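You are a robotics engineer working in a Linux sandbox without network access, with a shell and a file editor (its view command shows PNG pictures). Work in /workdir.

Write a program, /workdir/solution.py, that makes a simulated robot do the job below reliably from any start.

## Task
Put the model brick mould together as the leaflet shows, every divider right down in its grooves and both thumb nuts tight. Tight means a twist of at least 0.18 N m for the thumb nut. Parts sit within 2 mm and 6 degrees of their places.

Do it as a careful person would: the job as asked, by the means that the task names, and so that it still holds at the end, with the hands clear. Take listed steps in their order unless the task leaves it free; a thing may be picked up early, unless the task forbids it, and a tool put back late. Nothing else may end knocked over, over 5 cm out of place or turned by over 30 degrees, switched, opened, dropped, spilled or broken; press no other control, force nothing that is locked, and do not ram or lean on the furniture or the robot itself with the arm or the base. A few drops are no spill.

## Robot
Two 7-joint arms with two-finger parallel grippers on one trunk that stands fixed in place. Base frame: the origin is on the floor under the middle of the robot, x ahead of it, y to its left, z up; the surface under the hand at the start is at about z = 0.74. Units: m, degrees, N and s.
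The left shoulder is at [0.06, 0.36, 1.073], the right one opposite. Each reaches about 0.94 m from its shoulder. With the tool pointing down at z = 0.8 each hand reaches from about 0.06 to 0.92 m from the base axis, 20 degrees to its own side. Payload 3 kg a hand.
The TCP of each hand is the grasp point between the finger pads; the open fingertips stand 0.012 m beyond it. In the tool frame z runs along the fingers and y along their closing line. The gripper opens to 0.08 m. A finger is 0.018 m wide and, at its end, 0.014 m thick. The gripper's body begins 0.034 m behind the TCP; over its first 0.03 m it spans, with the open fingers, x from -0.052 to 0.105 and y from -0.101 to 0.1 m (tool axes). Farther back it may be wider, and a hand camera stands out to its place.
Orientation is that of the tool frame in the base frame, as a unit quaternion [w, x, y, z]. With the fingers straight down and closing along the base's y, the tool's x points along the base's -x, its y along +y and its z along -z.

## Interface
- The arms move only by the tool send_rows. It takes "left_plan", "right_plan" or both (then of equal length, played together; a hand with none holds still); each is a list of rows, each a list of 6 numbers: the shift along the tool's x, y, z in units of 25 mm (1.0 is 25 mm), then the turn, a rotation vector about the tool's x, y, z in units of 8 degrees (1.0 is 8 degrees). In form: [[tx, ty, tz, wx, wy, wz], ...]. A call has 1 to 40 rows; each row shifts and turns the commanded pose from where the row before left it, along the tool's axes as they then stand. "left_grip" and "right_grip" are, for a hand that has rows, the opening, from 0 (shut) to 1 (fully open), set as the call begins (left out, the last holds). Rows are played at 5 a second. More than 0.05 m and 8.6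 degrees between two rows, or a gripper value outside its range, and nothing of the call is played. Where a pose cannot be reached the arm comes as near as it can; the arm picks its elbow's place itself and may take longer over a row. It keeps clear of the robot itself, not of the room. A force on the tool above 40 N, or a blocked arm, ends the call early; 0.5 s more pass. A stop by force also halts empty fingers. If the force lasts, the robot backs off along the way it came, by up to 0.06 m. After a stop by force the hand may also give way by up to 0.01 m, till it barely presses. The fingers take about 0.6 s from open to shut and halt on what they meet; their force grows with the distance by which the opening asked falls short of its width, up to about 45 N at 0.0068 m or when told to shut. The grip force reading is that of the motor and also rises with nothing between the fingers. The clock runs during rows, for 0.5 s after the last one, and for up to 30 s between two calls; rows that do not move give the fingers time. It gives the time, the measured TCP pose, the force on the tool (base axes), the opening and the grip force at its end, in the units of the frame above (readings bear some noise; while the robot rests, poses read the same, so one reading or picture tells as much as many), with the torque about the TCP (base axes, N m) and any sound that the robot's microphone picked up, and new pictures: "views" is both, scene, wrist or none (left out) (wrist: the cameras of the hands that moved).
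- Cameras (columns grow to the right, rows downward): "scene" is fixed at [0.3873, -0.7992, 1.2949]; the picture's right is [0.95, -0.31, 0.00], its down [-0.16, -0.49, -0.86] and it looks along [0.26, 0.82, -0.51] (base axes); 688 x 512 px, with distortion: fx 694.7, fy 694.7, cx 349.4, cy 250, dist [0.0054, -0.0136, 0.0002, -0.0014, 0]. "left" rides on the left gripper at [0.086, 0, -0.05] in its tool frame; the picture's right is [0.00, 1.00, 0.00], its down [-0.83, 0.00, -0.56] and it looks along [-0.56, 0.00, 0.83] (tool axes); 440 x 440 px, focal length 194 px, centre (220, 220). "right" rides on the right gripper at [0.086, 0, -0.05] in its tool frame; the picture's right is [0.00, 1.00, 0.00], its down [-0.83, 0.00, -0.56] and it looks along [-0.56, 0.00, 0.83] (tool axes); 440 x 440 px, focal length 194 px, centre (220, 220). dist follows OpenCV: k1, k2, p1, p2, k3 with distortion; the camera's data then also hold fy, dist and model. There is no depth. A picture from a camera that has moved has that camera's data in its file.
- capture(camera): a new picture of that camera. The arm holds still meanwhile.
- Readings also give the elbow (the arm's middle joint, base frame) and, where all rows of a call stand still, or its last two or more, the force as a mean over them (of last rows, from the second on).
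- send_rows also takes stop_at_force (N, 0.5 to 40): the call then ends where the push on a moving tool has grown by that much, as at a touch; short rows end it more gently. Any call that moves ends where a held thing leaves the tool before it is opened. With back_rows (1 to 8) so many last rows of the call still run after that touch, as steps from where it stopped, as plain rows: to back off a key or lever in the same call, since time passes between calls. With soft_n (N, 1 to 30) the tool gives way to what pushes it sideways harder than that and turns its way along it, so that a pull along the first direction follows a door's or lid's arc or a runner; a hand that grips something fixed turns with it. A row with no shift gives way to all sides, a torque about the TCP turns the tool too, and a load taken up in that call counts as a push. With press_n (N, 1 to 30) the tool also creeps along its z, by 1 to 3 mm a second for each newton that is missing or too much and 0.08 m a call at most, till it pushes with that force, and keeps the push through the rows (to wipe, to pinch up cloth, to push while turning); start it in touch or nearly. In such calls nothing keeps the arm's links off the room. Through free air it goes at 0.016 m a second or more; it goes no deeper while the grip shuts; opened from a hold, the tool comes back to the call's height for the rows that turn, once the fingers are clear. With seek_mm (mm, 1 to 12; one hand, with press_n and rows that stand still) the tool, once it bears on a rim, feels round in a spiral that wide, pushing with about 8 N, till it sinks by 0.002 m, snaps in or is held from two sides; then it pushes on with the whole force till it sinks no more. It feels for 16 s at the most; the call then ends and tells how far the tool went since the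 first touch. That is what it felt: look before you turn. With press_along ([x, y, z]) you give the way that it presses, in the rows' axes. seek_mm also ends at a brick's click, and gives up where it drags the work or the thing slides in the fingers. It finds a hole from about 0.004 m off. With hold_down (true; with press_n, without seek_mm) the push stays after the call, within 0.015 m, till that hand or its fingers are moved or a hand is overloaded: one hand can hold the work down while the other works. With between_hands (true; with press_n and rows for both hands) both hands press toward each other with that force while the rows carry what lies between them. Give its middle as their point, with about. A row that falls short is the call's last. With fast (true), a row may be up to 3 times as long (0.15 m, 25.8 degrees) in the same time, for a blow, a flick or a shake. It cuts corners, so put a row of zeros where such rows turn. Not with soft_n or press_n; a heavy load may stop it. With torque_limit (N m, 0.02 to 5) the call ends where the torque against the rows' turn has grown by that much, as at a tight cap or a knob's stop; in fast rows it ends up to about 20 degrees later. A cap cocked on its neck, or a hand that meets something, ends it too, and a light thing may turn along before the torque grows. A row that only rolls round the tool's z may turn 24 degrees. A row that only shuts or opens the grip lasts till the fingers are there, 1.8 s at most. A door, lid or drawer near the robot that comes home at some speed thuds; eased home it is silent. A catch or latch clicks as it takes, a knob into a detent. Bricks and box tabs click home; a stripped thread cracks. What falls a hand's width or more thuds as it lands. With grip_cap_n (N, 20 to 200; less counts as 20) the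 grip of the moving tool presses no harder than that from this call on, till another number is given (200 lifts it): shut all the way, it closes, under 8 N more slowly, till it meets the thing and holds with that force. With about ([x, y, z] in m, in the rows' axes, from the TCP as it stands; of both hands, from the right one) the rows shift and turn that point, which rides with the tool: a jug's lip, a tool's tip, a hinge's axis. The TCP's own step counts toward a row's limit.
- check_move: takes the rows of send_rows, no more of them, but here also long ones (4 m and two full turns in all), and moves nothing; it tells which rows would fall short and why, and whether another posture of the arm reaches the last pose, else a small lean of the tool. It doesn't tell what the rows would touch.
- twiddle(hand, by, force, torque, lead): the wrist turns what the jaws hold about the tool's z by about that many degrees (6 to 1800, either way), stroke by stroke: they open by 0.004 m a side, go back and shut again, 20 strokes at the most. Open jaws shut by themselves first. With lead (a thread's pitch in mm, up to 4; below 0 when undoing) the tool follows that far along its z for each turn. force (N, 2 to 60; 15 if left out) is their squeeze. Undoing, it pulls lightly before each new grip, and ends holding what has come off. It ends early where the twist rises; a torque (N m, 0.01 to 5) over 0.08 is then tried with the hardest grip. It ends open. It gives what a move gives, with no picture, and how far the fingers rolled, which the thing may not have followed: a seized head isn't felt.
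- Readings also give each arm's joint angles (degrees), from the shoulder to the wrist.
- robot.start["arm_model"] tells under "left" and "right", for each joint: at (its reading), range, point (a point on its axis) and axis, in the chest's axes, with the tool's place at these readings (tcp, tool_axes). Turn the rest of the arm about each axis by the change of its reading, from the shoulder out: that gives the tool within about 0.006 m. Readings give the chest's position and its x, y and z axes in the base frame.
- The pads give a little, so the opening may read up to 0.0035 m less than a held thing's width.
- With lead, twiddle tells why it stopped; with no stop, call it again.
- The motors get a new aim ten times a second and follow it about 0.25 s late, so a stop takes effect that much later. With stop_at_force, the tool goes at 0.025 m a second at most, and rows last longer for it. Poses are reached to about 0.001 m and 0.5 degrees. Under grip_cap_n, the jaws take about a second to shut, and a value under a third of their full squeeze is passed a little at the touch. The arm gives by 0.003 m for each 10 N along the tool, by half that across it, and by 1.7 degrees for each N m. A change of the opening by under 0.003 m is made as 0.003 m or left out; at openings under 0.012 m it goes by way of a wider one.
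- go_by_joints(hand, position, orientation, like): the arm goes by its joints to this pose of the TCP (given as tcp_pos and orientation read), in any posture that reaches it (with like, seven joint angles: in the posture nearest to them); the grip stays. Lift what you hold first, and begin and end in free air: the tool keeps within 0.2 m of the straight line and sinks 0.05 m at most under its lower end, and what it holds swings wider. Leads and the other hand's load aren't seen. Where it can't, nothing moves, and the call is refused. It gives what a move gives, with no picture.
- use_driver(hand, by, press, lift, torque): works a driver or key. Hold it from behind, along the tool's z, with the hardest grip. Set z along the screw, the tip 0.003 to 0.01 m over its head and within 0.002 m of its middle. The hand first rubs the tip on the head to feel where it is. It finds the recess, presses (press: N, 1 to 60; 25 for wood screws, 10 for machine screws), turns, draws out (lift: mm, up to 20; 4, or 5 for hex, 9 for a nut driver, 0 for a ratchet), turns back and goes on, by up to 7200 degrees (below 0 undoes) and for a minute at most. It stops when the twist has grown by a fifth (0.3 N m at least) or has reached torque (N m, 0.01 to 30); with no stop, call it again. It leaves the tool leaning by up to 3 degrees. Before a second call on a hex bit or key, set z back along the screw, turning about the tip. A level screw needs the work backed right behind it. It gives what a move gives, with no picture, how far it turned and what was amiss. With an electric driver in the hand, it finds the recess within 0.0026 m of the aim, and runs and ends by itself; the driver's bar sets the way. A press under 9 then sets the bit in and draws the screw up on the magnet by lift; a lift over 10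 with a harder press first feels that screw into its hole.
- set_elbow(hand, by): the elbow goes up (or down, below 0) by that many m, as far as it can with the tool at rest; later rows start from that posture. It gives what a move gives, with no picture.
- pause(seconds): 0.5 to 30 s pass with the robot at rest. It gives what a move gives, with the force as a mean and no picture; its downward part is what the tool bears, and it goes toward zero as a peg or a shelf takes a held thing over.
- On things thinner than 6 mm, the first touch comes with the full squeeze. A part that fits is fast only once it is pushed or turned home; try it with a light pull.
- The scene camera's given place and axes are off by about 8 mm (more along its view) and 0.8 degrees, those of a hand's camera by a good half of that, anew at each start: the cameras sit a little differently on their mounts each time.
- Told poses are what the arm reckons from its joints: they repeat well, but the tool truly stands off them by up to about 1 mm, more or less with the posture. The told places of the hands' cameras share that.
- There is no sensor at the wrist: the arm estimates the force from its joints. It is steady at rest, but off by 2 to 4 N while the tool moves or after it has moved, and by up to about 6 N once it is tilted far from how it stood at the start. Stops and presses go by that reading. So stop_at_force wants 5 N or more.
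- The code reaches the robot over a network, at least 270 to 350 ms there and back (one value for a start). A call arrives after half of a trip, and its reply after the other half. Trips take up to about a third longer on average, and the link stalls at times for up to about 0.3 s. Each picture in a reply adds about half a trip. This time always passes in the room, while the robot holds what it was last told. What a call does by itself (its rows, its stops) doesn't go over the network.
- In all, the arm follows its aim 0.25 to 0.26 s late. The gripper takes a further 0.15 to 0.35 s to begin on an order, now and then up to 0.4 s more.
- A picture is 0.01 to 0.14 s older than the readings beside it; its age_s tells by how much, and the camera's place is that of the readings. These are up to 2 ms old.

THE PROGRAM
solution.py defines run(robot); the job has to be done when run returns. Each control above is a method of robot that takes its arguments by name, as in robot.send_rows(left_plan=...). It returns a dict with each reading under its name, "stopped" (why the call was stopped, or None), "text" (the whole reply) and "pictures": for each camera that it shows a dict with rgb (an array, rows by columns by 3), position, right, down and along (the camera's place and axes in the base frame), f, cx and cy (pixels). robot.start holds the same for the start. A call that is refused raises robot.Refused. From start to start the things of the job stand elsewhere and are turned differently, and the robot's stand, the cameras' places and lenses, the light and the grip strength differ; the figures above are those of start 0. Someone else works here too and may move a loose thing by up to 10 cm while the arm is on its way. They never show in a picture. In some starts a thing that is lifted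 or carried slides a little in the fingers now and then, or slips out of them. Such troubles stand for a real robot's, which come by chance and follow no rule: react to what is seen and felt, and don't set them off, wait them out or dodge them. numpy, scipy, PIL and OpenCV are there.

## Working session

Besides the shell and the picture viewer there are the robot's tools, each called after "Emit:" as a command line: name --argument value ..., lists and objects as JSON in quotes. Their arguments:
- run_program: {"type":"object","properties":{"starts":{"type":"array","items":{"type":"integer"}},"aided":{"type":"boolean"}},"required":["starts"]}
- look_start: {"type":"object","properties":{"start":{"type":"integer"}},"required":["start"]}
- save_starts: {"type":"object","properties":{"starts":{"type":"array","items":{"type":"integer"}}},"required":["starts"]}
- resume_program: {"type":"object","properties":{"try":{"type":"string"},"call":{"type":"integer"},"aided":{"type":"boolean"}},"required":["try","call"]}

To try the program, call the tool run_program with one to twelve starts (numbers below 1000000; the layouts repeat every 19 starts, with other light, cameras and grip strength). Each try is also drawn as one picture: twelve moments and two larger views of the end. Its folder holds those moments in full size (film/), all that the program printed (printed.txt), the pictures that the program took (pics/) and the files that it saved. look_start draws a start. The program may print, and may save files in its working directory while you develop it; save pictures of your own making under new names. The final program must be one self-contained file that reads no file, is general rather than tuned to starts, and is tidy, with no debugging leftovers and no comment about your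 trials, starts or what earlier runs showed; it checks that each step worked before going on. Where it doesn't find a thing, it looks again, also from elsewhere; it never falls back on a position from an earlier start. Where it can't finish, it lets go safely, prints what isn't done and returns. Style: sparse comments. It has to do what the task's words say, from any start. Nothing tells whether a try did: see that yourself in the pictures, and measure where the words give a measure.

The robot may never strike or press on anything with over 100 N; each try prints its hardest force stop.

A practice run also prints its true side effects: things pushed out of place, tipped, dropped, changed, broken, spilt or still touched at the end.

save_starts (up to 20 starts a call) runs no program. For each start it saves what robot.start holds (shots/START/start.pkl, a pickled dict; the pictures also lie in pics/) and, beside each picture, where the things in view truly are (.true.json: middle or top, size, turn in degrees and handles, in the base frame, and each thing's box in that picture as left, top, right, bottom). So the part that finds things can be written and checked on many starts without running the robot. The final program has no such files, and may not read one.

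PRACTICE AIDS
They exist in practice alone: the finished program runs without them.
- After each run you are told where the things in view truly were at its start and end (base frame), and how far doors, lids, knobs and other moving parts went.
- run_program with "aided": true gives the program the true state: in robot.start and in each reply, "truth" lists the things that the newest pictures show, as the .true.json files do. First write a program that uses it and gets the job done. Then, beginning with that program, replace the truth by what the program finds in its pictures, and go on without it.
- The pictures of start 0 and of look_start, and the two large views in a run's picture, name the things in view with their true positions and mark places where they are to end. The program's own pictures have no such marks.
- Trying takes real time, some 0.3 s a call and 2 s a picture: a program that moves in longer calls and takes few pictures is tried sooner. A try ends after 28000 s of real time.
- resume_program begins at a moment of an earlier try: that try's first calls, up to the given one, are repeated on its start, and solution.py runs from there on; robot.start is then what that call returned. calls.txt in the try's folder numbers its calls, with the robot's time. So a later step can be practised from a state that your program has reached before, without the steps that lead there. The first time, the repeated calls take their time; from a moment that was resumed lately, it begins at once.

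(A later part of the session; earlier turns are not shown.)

```bash
cd /workdir; head -c 29000 src/g_job.py
```

```text
# ---------------------------------------------------------------- the job

CENTRE = np.array([680.0, 40, 750])
BENCH = np.array([470.0, 30, TABLE])
PLATE_Z = TABLE + 2
TORQUE = 0.3
LEAD = 1.25


class Job:
    def __init__(self, robot):
        self.robot = robot
        self.arms = [Arm(robot, 'right'), Arm(robot, 'left')]
        self.plate = self.leaflet = None
        self.fixed = [(DESK, shift(z=TABLE))]
        self.loose, self.built = [], []
        self.todo = list(SEATS)
        self.last_seen = None

    def mould(self):
        return [(shape, self.plate @ T) for shape, T in [(PLATE, np.eye(4)), *self.built]] if self.plate is not None else []

    def things(self, but=None):
        return self.fixed + self.mould() + [t for t in self.loose if t is not but]

    def seats(self, shape):
        return [T for s, T in self.todo if s is shape]

    def other(self, arm):
        return self.arms[arm is self.arms[0]]

    # ---- moving about

    def aloft(self, arm, hand):
        """The nearest pose at which hand and load clear everything on the table."""
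        bodies = hand_at(hand, 80) + ([(arm.load.shape, hand @ arm.load.pose)] if arm.load else [])
        X = np.concatenate([apply(T, corners(b)) for s, T in bodies for b in s.boxes])
        ceiling = max([TABLE + 57] + [apply(T, s.corners)[:, 2].max() for s, T in self.things() if s is not LEAFLET]) + 15
        move = shift(z=max(0, ceiling - X[:, 2].min()))
        if self.leaflet is not None:
            move[0, 3] = -max(0, apply(inv(self.leaflet) @ move, X)[:, 0].max() + 12) / self.leaflet[0, 0]
        return move @ hand

    def travel(self, arm, goal, grip=None):
        start = self.aloft(arm, arm.aim)
        over = [self.aloft(arm, T) for T in arm.route(start, self.aloft(arm, goal), step=28 if arm.load else 40)]
        poses = arm.route(arm.aim, start, step=20) + arm.route(start, *over, step=48) + arm.route(over[-1], goal, goal, step=20)
        if not arm.play(poses, grip=grip):
            raise Setback(f'the {arm.name} hand met something')

    def park(self, arm):
        if norm((arm.aim - arm.home)[:3, 3]) > 20:
            self.travel(arm, arm.home)

    def look_from(self, arm, hand, grip=None):
        """Takes a picture from as near this pose as the arm gets."""
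        self.park(self.other(arm))
        excess = wrap(arm.posture(hand)[3] - arm.middle_yaw(hand))
        hand = shift(*hand[:3, 3]) @ turn('z', np.clip(excess, -140, 140) - excess) @ frame(hand[:3, :3])
        hand = self.aloft(arm, hand)
        for _ in range(60):
            if arm.slack(hand) < 12:
                hand = shift(*(5 * (arm.shoulder - hand[:3, 3]) / norm((arm.shoulder - hand[:3, 3])[:2]))[:2]) @ hand
        self.travel(arm, hand, grip)
        return arm.look()

    def survey(self, arm, centre, distance):
        yaws = sorted((-75, 0, 75), key=lambda yaw: abs(yaw - arm.posture(arm.aim)[3]))
        yaws = [yaws[0], 0, -yaws[0]] if yaws[0] else [75, 0, -75]
        return [self.look_from(arm, viewpoint([*centre[:2], TABLE + 10], yaw, distance), None if arm.load else 80) for yaw in yaws]

    # ---- finding things

    def fit_mould(self, views, pose, doubt, others=()):
        pose = upright(*pose[:2, 3], PLATE_Z, heading(pose))
        return align(views, [(PLATE, np.eye(4)), *self.built], pose, [*self.loose, *others], pose,
                     [doubt, doubt, 0.7, 0.1, 0.1, doubt / 2.5], (12, 5) if doubt > 2 else (5,))

    def find_mould(self, arm):
        """Looks for the plate afresh, from further off."""
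        for shift_by, yaw in ((0, 0), (-60, 40), (60, -40)):
            view = self.look_from(arm, viewpoint(CENTRE + [0, shift_by, 0], yaw, 330))
            score, pose = find_slab([view], PLATE, 'mould', CENTRE, 300)
            fit = max((self.fit_mould([view], pose @ T, 4) for T in (np.eye(4), HALF)), key=lambda f: f.evidence)
            note('mould', fit.pose[:3, 3], heading(fit.pose), score, fit.quality)  # dbg
            if score > 0.5 and fit.quality > 0.15:
                self.plate = fit.pose
                return
        raise Setback('the mould plate is not to be seen')

    def set_up(self, arm):
        """Learns how this hand's camera sits, from the fingers and the plate. Gives the wide picture."""
        for attempt in range(4):
            arm.mount = MOUNT
            wide = self.look_from(arm, viewpoint(CENTRE + [0, 50 * (-1) ** attempt * (attempt > 1), 0], 0, 330), 80)
            arm.table_colour = np.log(np.median(wide.smooth[:120], (0, 1)) + 4)
            rough_mount(wide)
            score, plate = find_slab([wide], PLATE, 'grey', CENTRE, 300)
            if score < 0.5:
                continue
            self.plate = plate = self.fit_mould([wide], plate, 4).pose
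            s = -arm.side
            views = [self.look_from(arm, viewpoint(plate[:3, 3] + [x, s * y, 16], s * yaw, distance, pitch), gap)
                     for x, y, yaw, distance, pitch, gap in ((-20, 0, 0, 190, 0, 80), (-20, -40, -45, 190, -10, 40),
                                                             (0, -40, 30, 160, -25, 80), (0, -40, 90, 170, -25, 80))]
            plate = calibrate(views, plate)
            arm.aim = shift(z=PLATE_Z - plate[2, 3]) @ arm.aim
            arm.bias += plate[2, 3] - PLATE_Z
            fits = [self.fit_mould([view], plate, 0.5) for view in views]
            note('setup', arm.name, score, plate[:3, 3], heading(plate), untwist(inv(MOUNT) @ arm.mount), np.array([f.quality for f in fits]))  # dbg
            if min(f.quality for f in fits) > 0.2:
                self.plate = fits[0].pose
                return wide
        raise Setback('the mould plate is not to be seen')

    def collect(self, views, shapes, centre, radius):
        """Adds the missing parts of these shapes that the pictures show to the loose ones."""
        for tint in dict.fromkeys(shape.tint for shape in shapes):
            kinds = [shape for shape in PARTS if shape.tint == tint and self.seats(shape)]
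            missing = sum(len(self.seats(s)) - sum(t.shape is s for t in self.loose) for s in kinds)
            if missing > 0:
                self.loose += find_parts(views, kinds, centre, radius, self.things(), missing)

    def explore(self):
        pictures, boards = [], []
        for arm in self.arms:
            self.park(self.other(arm))
            wide = self.set_up(arm)
            pictures.append(wide)
            self.leaflet = find_leaflet(pictures, self.plate)[1]
            near = self.plate[:3, 3] + [0, 285 * arm.side, 0]
            near[0] = 710
            views = self.survey(arm, near, 270)
            pictures += views
            score, board = find_slab(views, BOARD, 'wood', near, 200)
            fit = align(views, [(BOARD, np.eye(4))], board, [], board, [3, 3, 0.3, 0.05, 0.05, 1.5])
            note('board', score, fit.pose[:3, 3], heading(fit.pose), fit.quality)  # dbg
            if score > 0.5:
                self.fixed.append((BOARD, upright(*fit.pose[:2, 3], TABLE, heading(fit.pose))))
            boards.append((views, fit.pose[:3, 3]))
        self.leaflet = find_leaflet(pictures, self.plate)[1]
        self.fixed.append((LEAFLET, self.leaflet))
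        note('leaflet', self.leaflet[:3, 3], heading(self.leaflet))  # dbg
        for views, centre in boards[::-1]:
            self.collect(views, PARTS[1:] + PARTS[:1], centre, 170)
        self.fixed += [(HOLDERS[t.shape], t.pose) for t in self.loose if in_holder(*t)]

    def search(self, shape, enough):
        """Looks round the table, beginning where the part was last, till enough of its kind are known."""
        x, y = self.plate[:2, 3]
        places = [(self.last_seen, 210)] * (self.last_seen is not None)
        places += [(T[:3, 3], 270) for s, T in self.fixed if s is BOARD][::-1 if shape in HOLDERS else 1]
        places += [(self.plate[:3, 3], 240)] + [(np.array([480, y + dy, 0]), 270) for dy in (0, -280, 280)]
        places += [(np.array([700, y + dy, 0]), 270) for dy in (-480, 480)]
        for centre, distance in places:
            if sum(t.shape is shape for t in self.loose) >= enough:
                break
            note('search', shape.name, centre)  # dbg
            arm = self.arms[int(centre[1] > 20)]
            self.collect(self.survey(arm, centre, distance), [shape], centre, 0.7 * distance)
        self.last_seen = None

    def lose(self, part, why):
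        self.loose.remove(part)
        self.last_seen = part.middle
        raise Setback(f'the {part.shape.name} {why}')

    # ---- handling

    def pick(self, arm, part, grasp):
        shape, others = part.shape, self.things(part)
        level = lies_level(shape, part.pose, others)
        hand = part.pose @ grasp.reach
        above = upright(*hand[:3, 3] + [0, 0, 60], arm.posture(hand)[3]) @ DOWN @ shift(-62)
        views = [self.look_from(arm, above, max(grasp.opening, 40))]
        first = refine(views, shape, part.pose, others, 3.5, level)
        note('pick', shape.name, arm.name, views[0].tag, level, 'q %.2f' % first.quality, offset(shape, part.pose, first.pose), 'hand', arm.posture(hand), 'open', grasp.opening, grasp.hold[:3, 3])  # dbg
        if first.quality < 0.25:
            self.lose(part, 'is not where it was')
        self.travel(arm, first.pose @ grasp.reach @ shift(z=-28), grasp.opening)
        views.append(arm.look())
        second = refine(views[1:], shape, first.pose, others, 2, level)
        both = refine(views, shape, first.pose, others, 1.5, level)
        note('  near', 'q %.2f %.2f' % (second.quality, both.quality), offset(shape, first.pose, second.pose), offset(shape, first.pose, both.pose))  # dbg
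        if second.quality < 0.2 or apart(shape, first.pose, second.pose) > 4:
            self.lose(part, 'has been moved')
        rival = max((refine(views, shape, T, others, 1.5, level) for T in flips(shape, both.pose)[1:]),
                    key=lambda f: f.evidence, default=both)
        if rival.evidence > 1.12 * both.evidence:
            part.pose = rival.pose
            raise Setback(f'the {shape.name} lies the other way round')
        moved, part.pose = apart(shape, part.pose, both.pose), both.pose
        hand = part.pose @ grasp.reach
        if moved > 4 and (clearance(hand_at(hand, grasp.opening), others) < 0.3 or arm.slack(hand) < 2):
            raise Setback(f'the {shape.name} needs another grasp')
        arm.move(hand @ shift(z=-22), step=10)
        left = arm.feel(shift(z=-1.0 * grasp.thin) @ hand, 3)
        if left < 4:
            arm.grip(0)
        note('  shut', 'left %.1f' % left, arm.gap, 'rival %.2f' % (rival.evidence / both.evidence))  # dbg
        if not arm.holds(grasp.width):
            arm.grip(grasp.opening)
            self.lose(part, 'was missed')
        self.loose.remove(part)
        arm.load, arm.grasp = Thing(shape, inv(grasp.hold)), grasp
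        arm.move(shift(z=18) @ arm.aim, step=6)

    def measure_load(self, arm, view):
        """Finds how the part sits in the fingers, where it may have slid or swung. False if it isn't seen."""
        shape, best = arm.load.shape, None
        pose, pivot = view.hand @ arm.load.pose, view.hand @ shift(z=6)
        sideways = 0.4 + 2 * norm(view.hand[2, :2]) + arm.grasp.thin
        for sigma in ([sideways, 0.3, 2.2, 0.5, 2.5, 0.1 if shape is NUT else 0.8], [2.5, 0.6, 4, 2, 12, 2]):
            fit = align([view], [(shape, np.eye(4))], pose, self.mould(), pivot, sigma)
            note('  load', view.tag, untwist(inv(pivot) @ fit.pose @ arm.grasp.hold @ shift(z=6)), 'q %.2f' % fit.quality)  # dbg
            if best is None or fit.quality > best.quality + 0.12:
                best = fit
            if best.quality > 0.4:
                break
        if best.quality > 0.15:
            arm.load.pose = inv(view.hand) @ best.pose
        view.load = [tuple(arm.load)]
        return best.quality > 0.1

    def measure_both(self, arm, views):
        """Fits the load and the mould in the same picture, so that the camera's errors cancel."""
        dump(self, 'both', arm, views)  # dbg
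        self.measure_load(arm, views[-1])
        fit = self.fit_mould(views, self.plate, 2.5)
        note('  plate', untwist(inv(self.plate) @ fit.pose), 'q %.2f' % fit.quality, *versus(views[-1], fit.pose, arm.load.shape, views[-1].hand @ arm.load.pose))  # dbg
        if fit.quality > 0.12:
            self.plate = fit.pose
        return fit.quality > 0.12

    def put_down(self, arm):
        """Sets the load on the free table in front, where both hands reach it."""
        shape = arm.load.shape
        self.travel(arm, self.aloft(arm, arm.aim))
        self.measure_load(arm, arm.look())
        held, options = arm.load.pose, []
        for rest, yaw, dx, dy in itertools.product(shape.rests, range(0, 360, 30), (0, -40, 40), range(-180, 181, 60)):
            pose = shift(*BENCH + [dx, dy, 0]) @ turn('z', yaw) @ rest @ shift(*-shape.middle)
            pose = shift(z=TABLE - apply(pose, shape.corners)[:, 2].min()) @ pose
            hand = pose @ inv(held)
            if slant(hand @ DOWN) < 50:
                options.append((strain(arm, hand) + slant(hand @ DOWN) + 0.1 * (abs(dx) + abs(dy)) + 15 * abs(pose[0, 0]), pose))
        around = self.things()[1:]
        pose = next((pose for _, pose in sorted(options, key=lambda o: o[0]) if clearance(
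            [(shape, pose), *hand_at(pose @ inv(held), 80)], around, 20) >= 20), None)
        if pose is None:
            raise Setback('there is no room to put a part down')
        hand = pose @ inv(held)
        self.travel(arm, shift(z=14) @ hand)
        left = arm.feel(shift(z=-6) @ hand)
        note('down', shape.name, pose[:3, 3], slant(pose), arm.posture(hand), 'left %.1f' % left)  # dbg
        arm.let_go(min(80, arm.grasp.width + 16))
        self.loose.append(Thing(shape, pose))
        arm.move(arm.aim @ shift(z=-30), step=10)

    def hand_over(self, giver, taken):
        taker, shape = self.other(giver), giver.load.shape
        self.travel(giver, self.aloft(giver, giver.aim))
        self.measure_load(giver, giver.look())
        given = inv(giver.load.pose)
        for pose in meetings(giver, taker, given, taken.hold, BENCH + [30, 0, 130])[:12]:
            rise = max((self.aloft(arm, pose @ T) - pose @ T)[2, 3] for arm, T in ((giver, given), (taker, taken.hold)))
            pose = shift(z=rise) @ pose
            ways = [pose @ taken.hold @ shift(z=z) for z in (-150, 0)]
            if giver.can_follow(pose @ given, pose @ given @ shift(z=-90)) and taker.can_follow(*ways):
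                break
        else:
            raise Setback('the hands cannot meet')
        note('meet', giver.posture(pose @ given), taker.posture(pose @ taken.hold), taken.hold[:3, 3])  # dbg
        self.travel(giver, pose @ given)
        view = giver.look()
        self.measure_load(giver, view)
        pose = view.hand @ giver.load.pose
        fingers, views = hand_at(view.hand, giver.gap), []
        self.travel(taker, pose @ taken.hold @ shift(z=-150), taken.opening)
        for back in (70, 26):
            taker.move(pose @ taken.hold @ shift(z=-back), step=20)
            views.append(taker.look())
            fit = align(views, [(shape, np.eye(4))], pose, fingers, pose @ shift(*shape.middle), [2.5] * 3 + [1.5] * 3)
            note('  take', views[-1].tag, offset(shape, pose, fit.pose), 'q %.2f' % fit.quality)  # dbg
            if fit.quality < 0.15:
                raise Setback(f'the {shape.name} is not seen in the other hand')
            pose = fit.pose
        taker.move(pose @ taken.hold @ shift(z=-20), step=10)
        if taker.feel(pose @ taken.hold, 3) < 4:
            taker.grip(0)
        note('  taken', taker.gap, taker.reply[taker.name + '_ft_force'])  # dbg
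        if not taker.holds(taken.width):
            taker.grip(taken.opening)
            raise Setback(f'the {shape.name} was missed in the other hand')
        giver.let_go(min(80, giver.grasp.width + 12))
        taker.load, taker.grasp = Thing(shape, inv(taken.hold)), taken
        giver.move(giver.aim @ shift(z=-30), step=8)
        giver.move(giver.aim @ shift(z=-100))
        self.park(giver)

    def insert(self, arm):
        """Lowers the load into an open seat. Gives that seat, or None if the arm reaches none."""
        shape = arm.load.shape
        self.park(self.other(arm))

        def goal(height):
            return shift(z=height) @ self.plate @ place @ inv(arm.load.pose)

        for attempt in range(4):
            options = seatings(arm, shape, arm.grasp.hold, self.plate, self.seats(shape))
            if not options:
                return None
            _, seat, place = options[0]
            over = self.aloft(arm, goal(shape.entry + 15))
            self.travel(arm, max((over @ shift(x) for x in (25, 12, 0)), key=lambda T: min(arm.slack(T), 8)))
            views = [arm.look()]
            if not self.measure_both(arm, views):
                self.find_mould(arm)
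                continue
            arm.move(self.aloft(arm, goal(0)), goal(shape.entry + 4), step=12)
            if not self.measure_both(arm, [*views, arm.look()]):
                continue
            arm.move(goal(shape.entry + 2), step=3)
            arm.feel(goal(-2), force=12)
            for sway in (0.8, 1.6 + 0.4 * attempt, None):
                view = arm.look(False)
                self.measure_both(arm, [view])
                error = apply(inv(self.plate) @ view.hand @ arm.load.pose, shape.middle) - apply(place, shape.middle)
                note('  depth', error, 'F', arm.reply[arm.name + '_ft_force'])  # dbg
                if error[2] < (7.5 if shape is NUT else 1.3) and norm(error[:2]) < 2:
                    return seat
                if sway:
                    self.wiggle(arm, sway)
            arm.move(shift(z=shape.entry + 6 - error[2]) @ arm.aim, step=4)
        raise Setback(f'the {shape.name} does not go in')

    def wiggle(self, arm, sway):
        """Presses lightly while working the part to and fro along the plate."""
        angle = np.degrees(0.8 / arm.load.shape.lever[2])
        centre = upright(*(arm.aim @ arm.load.pose)[:3, 3], heading(self.plate))
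        poses = [centre @ upright(sway * np.sin(a), 0.6 * np.sin(3 * a), 0, angle * np.sin(2 * a)) @ inv(centre) @ arm.aim
                 for a in np.linspace(0, 2 * np.pi, 29)]
        arm.play(poses, press_n=9, press_along=(-arm.aim[2, :3]).tolist())

    def right_spine(self):
        """The spine may lean in its groove until a divider holds it; a fingertip's edge nudges it upright."""
        seat = self.built[0][1]
        for _ in range(5):
            hands = [(arm, self.plate @ T @ shift(15, 0, 75) @ DOWN) for arm in self.arms for T in (np.eye(4), HALF)]
            arm, hand = min(hands, key=lambda h: strain(*h) + norm((h[0].aim - h[1])[:3, 3]) / 20)
            pose = self.judge([self.look_from(arm, hand, 80)], SPINE, seat)
            if pose is None:
                self.find_mould(arm)
                continue
            top = apply(inv(self.plate) @ pose, [0, 0, 29])
            if abs(top[1]) < 2.5:
                return
            side, away = np.sign(top[1]), np.sign(self.plate[0, 1])
            face = 3 / np.tan(np.radians(35 if side != away else 55))
            edge = self.plate @ shift(19, side * (abs(top[1]) + 2.5 + face), top[2] - 3)
            tips = [edge @ turn('x', 35 * away) @ DOWN @ shift(0, 54 * away, -12) @ T for T in (np.eye(4), HALF)]
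            arm, tip = min(itertools.product(self.arms, tips), key=lambda h: strain(*h))
            note('nudge', arm.name, top, arm.posture(tip))  # dbg
            self.look_from(arm, shift(z=25) @ tip, 80)
            across = shift(*self.plate[:3, 1] * -side * abs(top[1]))
            arm.move(shift(z=4) @ tip, step=10)
            arm.go(tip, across @ tip, shift(z=6) @ across @ tip, step=1, stop_at_force=12)
        raise Setback('the spine does not stand upright')

    def tighten(self, arm, seat):
        """Runs the nut down from the open or shut fingers about its head."""
        for _ in range(5):
            reply = arm.read(self.robot.twiddle(hand=arm.name, by=1800, lead=LEAD, torque=TORQUE))
            arm.aim = arm.pose
            note('  twiddle', reply['time'], reply.get('fingers rolled'), reply['stopped'], arm.pose[:3, 3])  # dbg
            if reply['stopped']:
                return 'torque' in reply['stopped']
        return False

    def judge(self, views, shape, seat):
        """Pose of the part at a seat as the pictures show it against the mould, or None if it isn't there."""
        dump(self, 'judge', views[0].arm, views, shape, seat)  # dbg
        for view in views:
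            fit = self.fit_mould([view], self.plate, 2.5, [(shape, self.plate @ seat)] * (shape is not SPINE))
            view.drift = inv(view.tool) @ self.plate @ inv(fit.pose) @ view.hand
        pose, rest = self.plate @ seat, [(s, T) for s, T in self.mould() if not (s is shape is SPINE)]
        sigma = np.r_[0.7, 0.7, 2.5, np.minimum(np.degrees(2 / shape.lever[:2]), 3), np.degrees(0.7 / shape.lever[2])]
        starts = [pose @ shift(z=2) @ turn('x', lean) @ shift(z=-2) for lean in ((0, -12, 12) if shape is SPINE else (0,))]
        fits = [align(views, [(shape, np.eye(4))], T, rest, T @ shift(*shape.middle), sigma) for T in starts]
        fit = max(fits, key=lambda f: f.evidence)
        note('judge', shape.name, views[0].tag, offset(shape, pose, fit.pose), 'apart %.1f q' % apart(shape, pose, fit.pose), [round(float(f.quality), 2) for f in fits], *versus(views[-1], self.plate, shape, fit.pose))  # dbg
        return fit.pose if fit.quality > -0.1 else None

    def finish(self, arm, seat):
        """Lets go of the part in its seat, tightens it if it is a nut, and checks that it sits right."""
        shape, hand = arm.load.shape, arm.aim
        opening = widest(hand, arm.grasp.width, self.mould(), (5, 3, 1.75))[0]
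        tight = True
        if shape is NUT:
            if slant(hand @ DOWN) > 1.5:
                arm.let_go(opening)
                arm.move(upright(*(self.plate @ seat)[:2, 3], hand[2, 3], arm.posture(hand)[3]) @ DOWN, step=2)
            arm.load = None
            tight = self.tighten(arm, seat)
        arm.let_go(opening)
        self.last_seen = (self.plate @ seat)[:3, 3]
        arm.move(arm.aim @ shift(z=-28), step=7)
        yaw, target = arm.posture(arm.aim)[3], apply(self.plate @ seat, shape.middle)
        yaw += 80 if yaw < arm.middle_yaw(arm.aim) else -80
        views = [arm.look(), self.look_from(arm, viewpoint(target, yaw, 130, -10), 80)]
        pose = self.judge(views, shape, seat)
        if pose is None:
            raise Setback(f'the {shape.name} is not in its seat')
        self.last_seen = None
        if apart(shape, self.plate @ seat, pose) > 1.8 + 9 or not tight:
            self.loose.append(Thing(shape, pose))
            raise Setback(f'the {shape.name} is not right down')
        self.todo = [(s, T) for s, T in self.todo if T is not seat]
        self.built.append((shape, seat))

    def advance(self, shape):
        """Fits one part of this kind, or brings it a step nearer to that."""
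        seats = self.seats(shape)
        if shape in (RAIL, DIVIDER) and not any(s is DIVIDER for s, _ in self.built):
            self.right_spine()
        self.search(shape, len(seats) if self.last_seen is not None else 1)
        parts = [t for t in self.loose if t.shape is shape]
        if not parts:
            raise Setback(f'a {shape.name} is not to be found')
        part = min(parts, key=lambda t: norm(t.middle - self.plate[:3, 3]))
        others, takes = self.things(part), {}

        def passing(arm, grasp):
            takes[id(grasp)] = best_take(self.other(arm), shape, grasp, self.plate, seats, self.mould())
            return takes[id(grasp)][0]

        plan = best_pick(self.arms, part, others, self.plate, seats)
        direct = plan is not None
        stands = shape not in HOLDERS and any(slant(part.pose @ twin) < 20 for twin in shape.twins)
        if not plan and not stands and (shape is NUT or part.middle[0] < BENCH[0] + 60):
            plan = best_pick(self.arms, part, others, extra=passing)
        taken = takes[id(plan[1])][1] if plan and not direct else None
        plan = plan or best_pick(self.arms, part, others)
        if not plan:
            self.lose(part, 'is out of reach')
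        arm, grasp = plan
        note('==', shape.name, arm.name, 'direct' if direct else 'pass' if taken else 'stage', arm.reply['time'])  # dbg
        self.pick(arm, part, grasp)
        if taken:
            self.hand_over(arm, taken)
            arm = self.other(arm)
        seat = self.insert(arm) if direct or taken else None
        if seat is None:
            self.put_down(arm)
        else:
            self.finish(arm, seat)

    def recover(self):
        """Gets both hands empty and clear."""
        for arm in sorted(self.arms, key=lambda a: a.load is not None):
            if arm.load and not arm.holds(arm.grasp.width):
                self.last_seen, arm.load = arm.pose[:3, 3], None
            if slant(arm.aim @ DOWN) > 35 and not arm.load:
                arm.go(arm.aim @ shift(z=-100), step=15)
                self.park(arm)
            if arm.load:
                self.put_down(arm)

    def build(self):
        self.explore()
        for shape in PARTS:
            tries = 0
            while self.seats(shape):
                tries += 1
                if tries > 4 + sum(s is shape for s, _ in SEATS):
                    raise Setback(f'the {shape.name} could not be fitted')
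                try:
                    self.recover()
                    self.advance(shape)
                except Setback as setback:
                    note('!!', setback)  # dbg
                    print(setback)


def run(robot):
    robot = Recorder(robot)  # dbg
    job = Job(robot)
    job = hook(job)  # dbg
    try:
        job.build()
    except (Setback, robot.Refused) as trouble:
        print('Giving up:', trouble)
    for step in (job.recover, *(functools.partial(job.park, arm) for arm in job.arms)):
        try:
            step()
        except (Setback, robot.Refused) as trouble:
            print(trouble)
    if job.todo:
        print('Not done:', ', '.join(shape.name for shape, _ in job.todo))
    else:
        print('The mould is together and both nuts are tight.')
```

```bash
cd /workdir; cat dev/dbg.py dev/rec.py dev/ed.py dev/st.py dev/st3.py dev/st4.py dev/st6.py dev/calls.py dev/logio.py dev/viz.py; ls runs | tail -20
```

```text
np.set_printoptions(precision=1, suppress=True, linewidth=250)
def note(*a):
    with open('dbg.txt','a') as f: print(*['%.2f'%x if isinstance(x,float) else x for x in a],file=f)
def offset(shape,A,B): return np.r_[apply(inv(A)@B,shape.middle)-shape.middle,untwist(inv(A)@B)[3:]]
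def hook(job): return job

def dump(job, kind, arm, views, shape=None, seat=None):
    import pickle
    d = dict(kind=kind, arm=arm.name, mount=arm.mount, bias=arm.bias, colour=arm.table_colour, plate=job.plate,
             views=[(v.tag, v.gap, [(s.name, T) for s, T in v.load]) for v in views], built=[(s.name, T) for s, T in job.built],
             loose=[(t.shape.name, t.pose) for t in job.loose], shape=(shape or arm.load.shape).name, seat=seat,
             load=arm.load and arm.load.pose, grasp=arm.grasp and tuple(arm.grasp))
    with open('state.pkl', 'ab') as f: pickle.dump(d, f)
def true_place(view, name, near):
    c = [np.array(t['centre']) * 1000 for t in view.truth or [] if t['name'].endswith(name) or name == 'plate' and t['name'] == 'mould plate']
    return min(c, key=lambda p: norm(p - near)) if c else None
def versus(view, plate, shape, pose):
    p, mid = true_place(view, 'plate', 0), apply(pose, shape.middle)
    q = true_place(view, shape.name, mid)
    if p is None or q is None: return []
    p[2] = 742
    return ['| plate err', (plate[:3, 3] - p) @ plate[:3, :3], 'rel err', ((mid - plate[:3, 3]) - (q - p)) @ plate[:3, :3], 'true', (q - p) @ plate[:3, :3]]

class Recorder:
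    """dev only: logs calls and replies"""
    def __init__(self, robot):
        self._r = robot; self.count = -1; self.truth = None; self.Refused = robot.Refused
        self.start = robot.start
        self._add('start', {}, robot.start)
    def _add(self, name, k, r):
        d = {a: b for a, b in r.items() if a != 'pictures'}
        d['pictures'] = {c: {**p, 'rgb': cv2.imencode('.png', p['rgb'])[1]} for c, p in (r.get('pictures') or {}).items()}
        import pickle
        self.count += 1; self.truth = r.get('truth')
        with open('log.pkl', 'ab') as f: pickle.dump((name, k, d), f)
    def __getattr__(self, name):
        def f(**k):
            r = getattr(self._r, name)(**k); self._add(name, k, r); return r
        return f

def sub(p,a,b,cnt=1):
    p='/workdir/src/'+p+'.py'; s=open(p).read(); assert a in s,(p,a); open(p,'w').write(s.replace(a,b,cnt))
def between(p,a,b,new):
    p='/workdir/src/'+p+'.py'; s=open(p).read(); i=s.index(a); j=s.index(b,i) if b else len(s); open(p,'w').write(s[:i]+new+s[j:])
import sys; sys.path.insert(0,'/workdir/dev')
from viz import *
m=lib(); np.set_printoptions(precision=1,suppress=True,linewidth=200)
SH={s.name:s for s in m.PARTS}
def rawlog(d):
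    out=[]
    with open(d+'/log.pkl','rb') as f:
        while True:
            try: out.append(pickle.load(f))
            except EOFError: return out
def view_at(L,tag,arm,gap=None):
    r=L[tag][2]; (h,p),=r['pictures'].items()
    if gap is None: gap=next(L[i][2][h+'_finger_gap'] for i in range(tag,-1,-1) if h+'_finger_gap' in L[i][2])*1000
    v=m.View(arm,{**p,'rgb':cv2.imdecode(p['rgb'],1)},gap); v.tag=tag; v.truth=r.get('truth'); return v
def states(d,L=None):
    L=L or rawlog(d); out=[]
    with open(d+'/state.pkl','rb') as f:
        while True:
            try: s=types.SimpleNamespace(**pickle.load(f))
            except EOFError: return out
            s.L=L; s.dir=d; s.start=int(d.split('start')[1]); out.append(s)
def revive(s):
    arm=types.SimpleNamespace(name=s.arm,mount=s.mount,bias=s.bias,table_colour=s.colour,grasp=m.Grasp(*s.grasp) if s.grasp else None,load=m.Thing(SH[s.shape],s.load) if s.load is not None else None)
    V=[]
    for tag,gap,ld in s.views:
        V.append(view_at(s.L,tag,arm,gap)); V[-1].load=[(SH[n],T) for n,T in ld]
    job=m.Job.__new__(m.Job); job.plate=s.plate; job.built=[(SH[n],T) for n,T in s.built]; job.loose=[m.Thing(SH[n],T) for n,T in s.loose]; job.fixed=[]
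    return job,arm,V
m.dump=lambda *a,**k:None
RUNS=sorted(d for d in glob.glob('/workdir/runs/011_start*') if glob.glob(d+'/state.pkl'))
import re,glob,sys,numpy as np
num=lambda t:np.array([float(x) for x in re.findall(r'-?\d+\.?\d*',t)])
Z=dict(spine=25,rail=25,divider=35,bar=40,nut=63)
for d in sorted(glob.glob('/workdir/runs/%s_*'%sys.argv[1])):
    out='';prev=''
    for l in open(d+'/dbg.txt'):
        if l.startswith('=='): sh=l.split()[1]; out+=('\n ' if sh!='divider' else ' ')+sh[0]+l.split()[2][0]+('' if 'direct' in l else '*')+':'; n=0
        if l.startswith('  depth'):
            e=num(l.split('F')[0]); t=num(prev.split('true')[1]) if 'true' in prev else [0,0,np.nan]
            out+=('/' if n%3==0 and n else ' ')+'%.0f(%.1f%s)'%(t[2]-Z[sh],e[2],'x' if np.hypot(*e[:2])>2 else ''); n+=1
        if l.startswith('nudge'): out+=' NUDGE'
        prev=l
    print(d[-7:],'|'.join(x[:150] for x in out.split('\n')))
import re,glob,sys,numpy as np,collections
np.set_printoptions(precision=2,suppress=True,linewidth=200)
num=lambda t:np.array([float(x) for x in re.findall(r'-?\d+\.?\d*',t)])
A=collections.defaultdict(list)
for d in sorted(glob.glob('/workdir/runs/%s_*'%sys.argv[1])):
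    for l in open(d+'/dbg.txt'):
        if l.startswith('judge'):
            sh=l.split()[1]; o=num(l.split('[')[1].split(']')[0]); ap=float(l.split('apart')[1].split()[0]); q=num(l.split(' q ')[1].split(']')[0])
            A[sh].append(np.r_[o,ap,q.max()])
            if ap>1.6 or q.max()<0.25: print(d[-2:],l[:150].strip())
for sh,a in A.items():
    a=np.array(a); print(sh,len(a),'mean',a.mean(0),'\n   sd',a.std(0),'minq',a[:,-1].min())
from st import *
import collections,itertools
m.note=lambda *a:None
D=[]
for d in RUNS:
    seen=collections.Counter()
    for s in states(d):
        if s.kind=='both' and len(s.views)==2:
            key=(s.shape,s.arm,round(s.grasp[0],3)); seen[key]+=1
            if seen[key]<=(2 if s.shape!='divider' else 1): D.append((s,*revive(s)))
def load_fit(job,arm,v,sig):
    pose,pivot=v.hand@m.inv(arm.grasp.hold),m.shift(*m.apply(v.hand,[0,0,6]))@m.turn('z',m.heading(v.hand))@m.turn('x',180)
    v.load=[]; f=m.align([v],[(arm.load.shape,np.eye(4))],pose,job.mould(),pivot,sig); v.load=[(arm.load.shape,m.inv(v.hand)@f.pose)]
    return f,m.untwist(m.inv(pivot)@f.pose@m.inv(pose)@pivot)
def rel(v,plate,shape,pose):
    o=m.versus(v,plate,shape,pose); sg=np.sign(v.hand[:3,0]@plate[:3,0]); return o[3]*[sg,sg,1]
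if __name__=='__main__':
  for sw in eval(sys.argv[1]):
    m.SWELL=sw
    P=[]
    for s,job,arm,V in D:
        V[1].load=V[0].load; P.append(job.fit_mould(V,job.plate,2.5).pose)
    for sig in eval(sys.argv[2]):
        acc=collections.defaultdict(list)
        for (s,job,arm,V),p in zip(D,P):
            f,dv=load_fit(job,arm,V[1],sig); acc[s.shape].append(np.r_[rel(V[1],p,arm.load.shape,f.pose),dv[[0,2,4]],f.quality*10])
        print(sw,sig)
        for sh,a in acc.items(): print('   %-8s'%sh,len(a),'rel',np.mean(a,0)[:3],np.std(a,0)[:3],' dx dz pitch',np.mean(a,0)[3:6],np.std(a,0)[3:6],'q',np.min(a,0)[6:])
from logio import *
import sys,re
L=load(sys.argv[1]); a,b=int(sys.argv[2]),int(sys.argv[3])
for i,(n,k,r) in enumerate(L):
    if not a<=i<=b: continue
    h=k.get('hand') or k.get('camera') or ('left' if 'left_plan' in k else 'right')
    extra=[l for l in r['text'].split('\n') if not re.match(r'(time|left_|right_|chest|picture|.*\.png)',l)]
    print(i,n,h[0],{x:y for x,y in k.items() if 'plan' not in x and x not in('camera','hand')},len(k.get(h+'_plan',[])) or '',*([r['time'],np.array(r[h+'_tcp_pos'])*1000,r[h+'_ft_force'],'gap %.1f'%(r[h+'_finger_gap']*1000)] if 'time' in r and h+'_tcp_pos' in r else []),r['stopped'] or '',' '.join(extra)[:int(sys.argv[4]) if len(sys.argv)>4 else 250])
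import pickle, cv2, glob, numpy as np
np.set_printoptions(precision=2, suppress=True, linewidth=200)
def rundir(n):
    return n if isinstance(n,str) and '/' in n else glob.glob('/workdir/runs/%03d_*' % int(n))[0]
def load(n):
    out = []
    with open(rundir(n) + '/log.pkl', 'rb') as f:
        while True:
            try: e = pickle.load(f)
            except EOFError: break
            for p in e[2]['pictures'].values(): p['rgb'] = cv2.imdecode(p['rgb'], 1)
            out.append(e)
    return out
def grid(ims, cols, out='/workdir/m1.png'):
    h=max(i.shape[0] for i in ims); w=max(i.shape[1] for i in ims)
    W=np.zeros((h*((len(ims)+cols-1)//cols),w*cols,3),np.uint8)
    for k,i in enumerate(ims): W[h*(k//cols):h*(k//cols)+i.shape[0],w*(k%cols):w*(k%cols)+i.shape[1]]=i
    cv2.imwrite(out,W[...,::-1])
import sys; sys.path[:0]=['/workdir/dev','/workdir/src']
from logio import *
import types
def lib(files=None):
    import os; files=files or sorted(f[:-3] for f in os.listdir('/workdir/src') if f.endswith('.py'))
    src=''.join(open(f'/workdir/src/{f}.py').read() for f in files)+open('/workdir/dev/dbg.py').read().replace("open('dbg.txt','a')","open('/dev/stdout','a')")
    m=types.ModuleType('lib'); exec(compile(src,'lib','exec'),m.__dict__); return m
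def draw(view,items,scale=2,crop=None,fingers=True):
    im=cv2.resize(view.rgb,None,fx=scale,fy=scale,interpolation=cv2.INTER_CUBIC)
    for k,(s,T) in enumerate(items):
        _,uv,n,rim,_=view.outline(s,T,[x for j,x in enumerate(items) if j!=k])[:5]
        for (u,v),r in zip((uv+0.5)*scale-0.5,rim):
            cv2.circle(im,(int(u*8+.5),int(v*8+.5)),6,(255,0,0) if r else (0,255,0),-1,cv2.LINE_AA,3)
    if crop is not None: im=im[crop[1]*scale:crop[3]*scale,crop[0]*scale:crop[2]*scale]
    return im
def views_of(m,L):
    arms={h:types.SimpleNamespace(mount=m.MOUNT.copy(),name=h,bias=0.0) for h in('left','right')}
    V=[]
    for n,k,r in L:
        if 'left_finger_gap' in r: last=r
        for h,p in r['pictures'].items():
            if h in arms: V.append(m.View(arms[h],p,last[h+'_finger_gap']*1000))
    return arms,V
008_start15
008_start16
008_start18
008_start3
008_start5
008_start6
008_start7
008_start9
009_start4
010_start19
010_start22
010_start26
011_start19
011_start20
011_start22
011_start26
011_start27
011_start29
011_start31
011_start35
```

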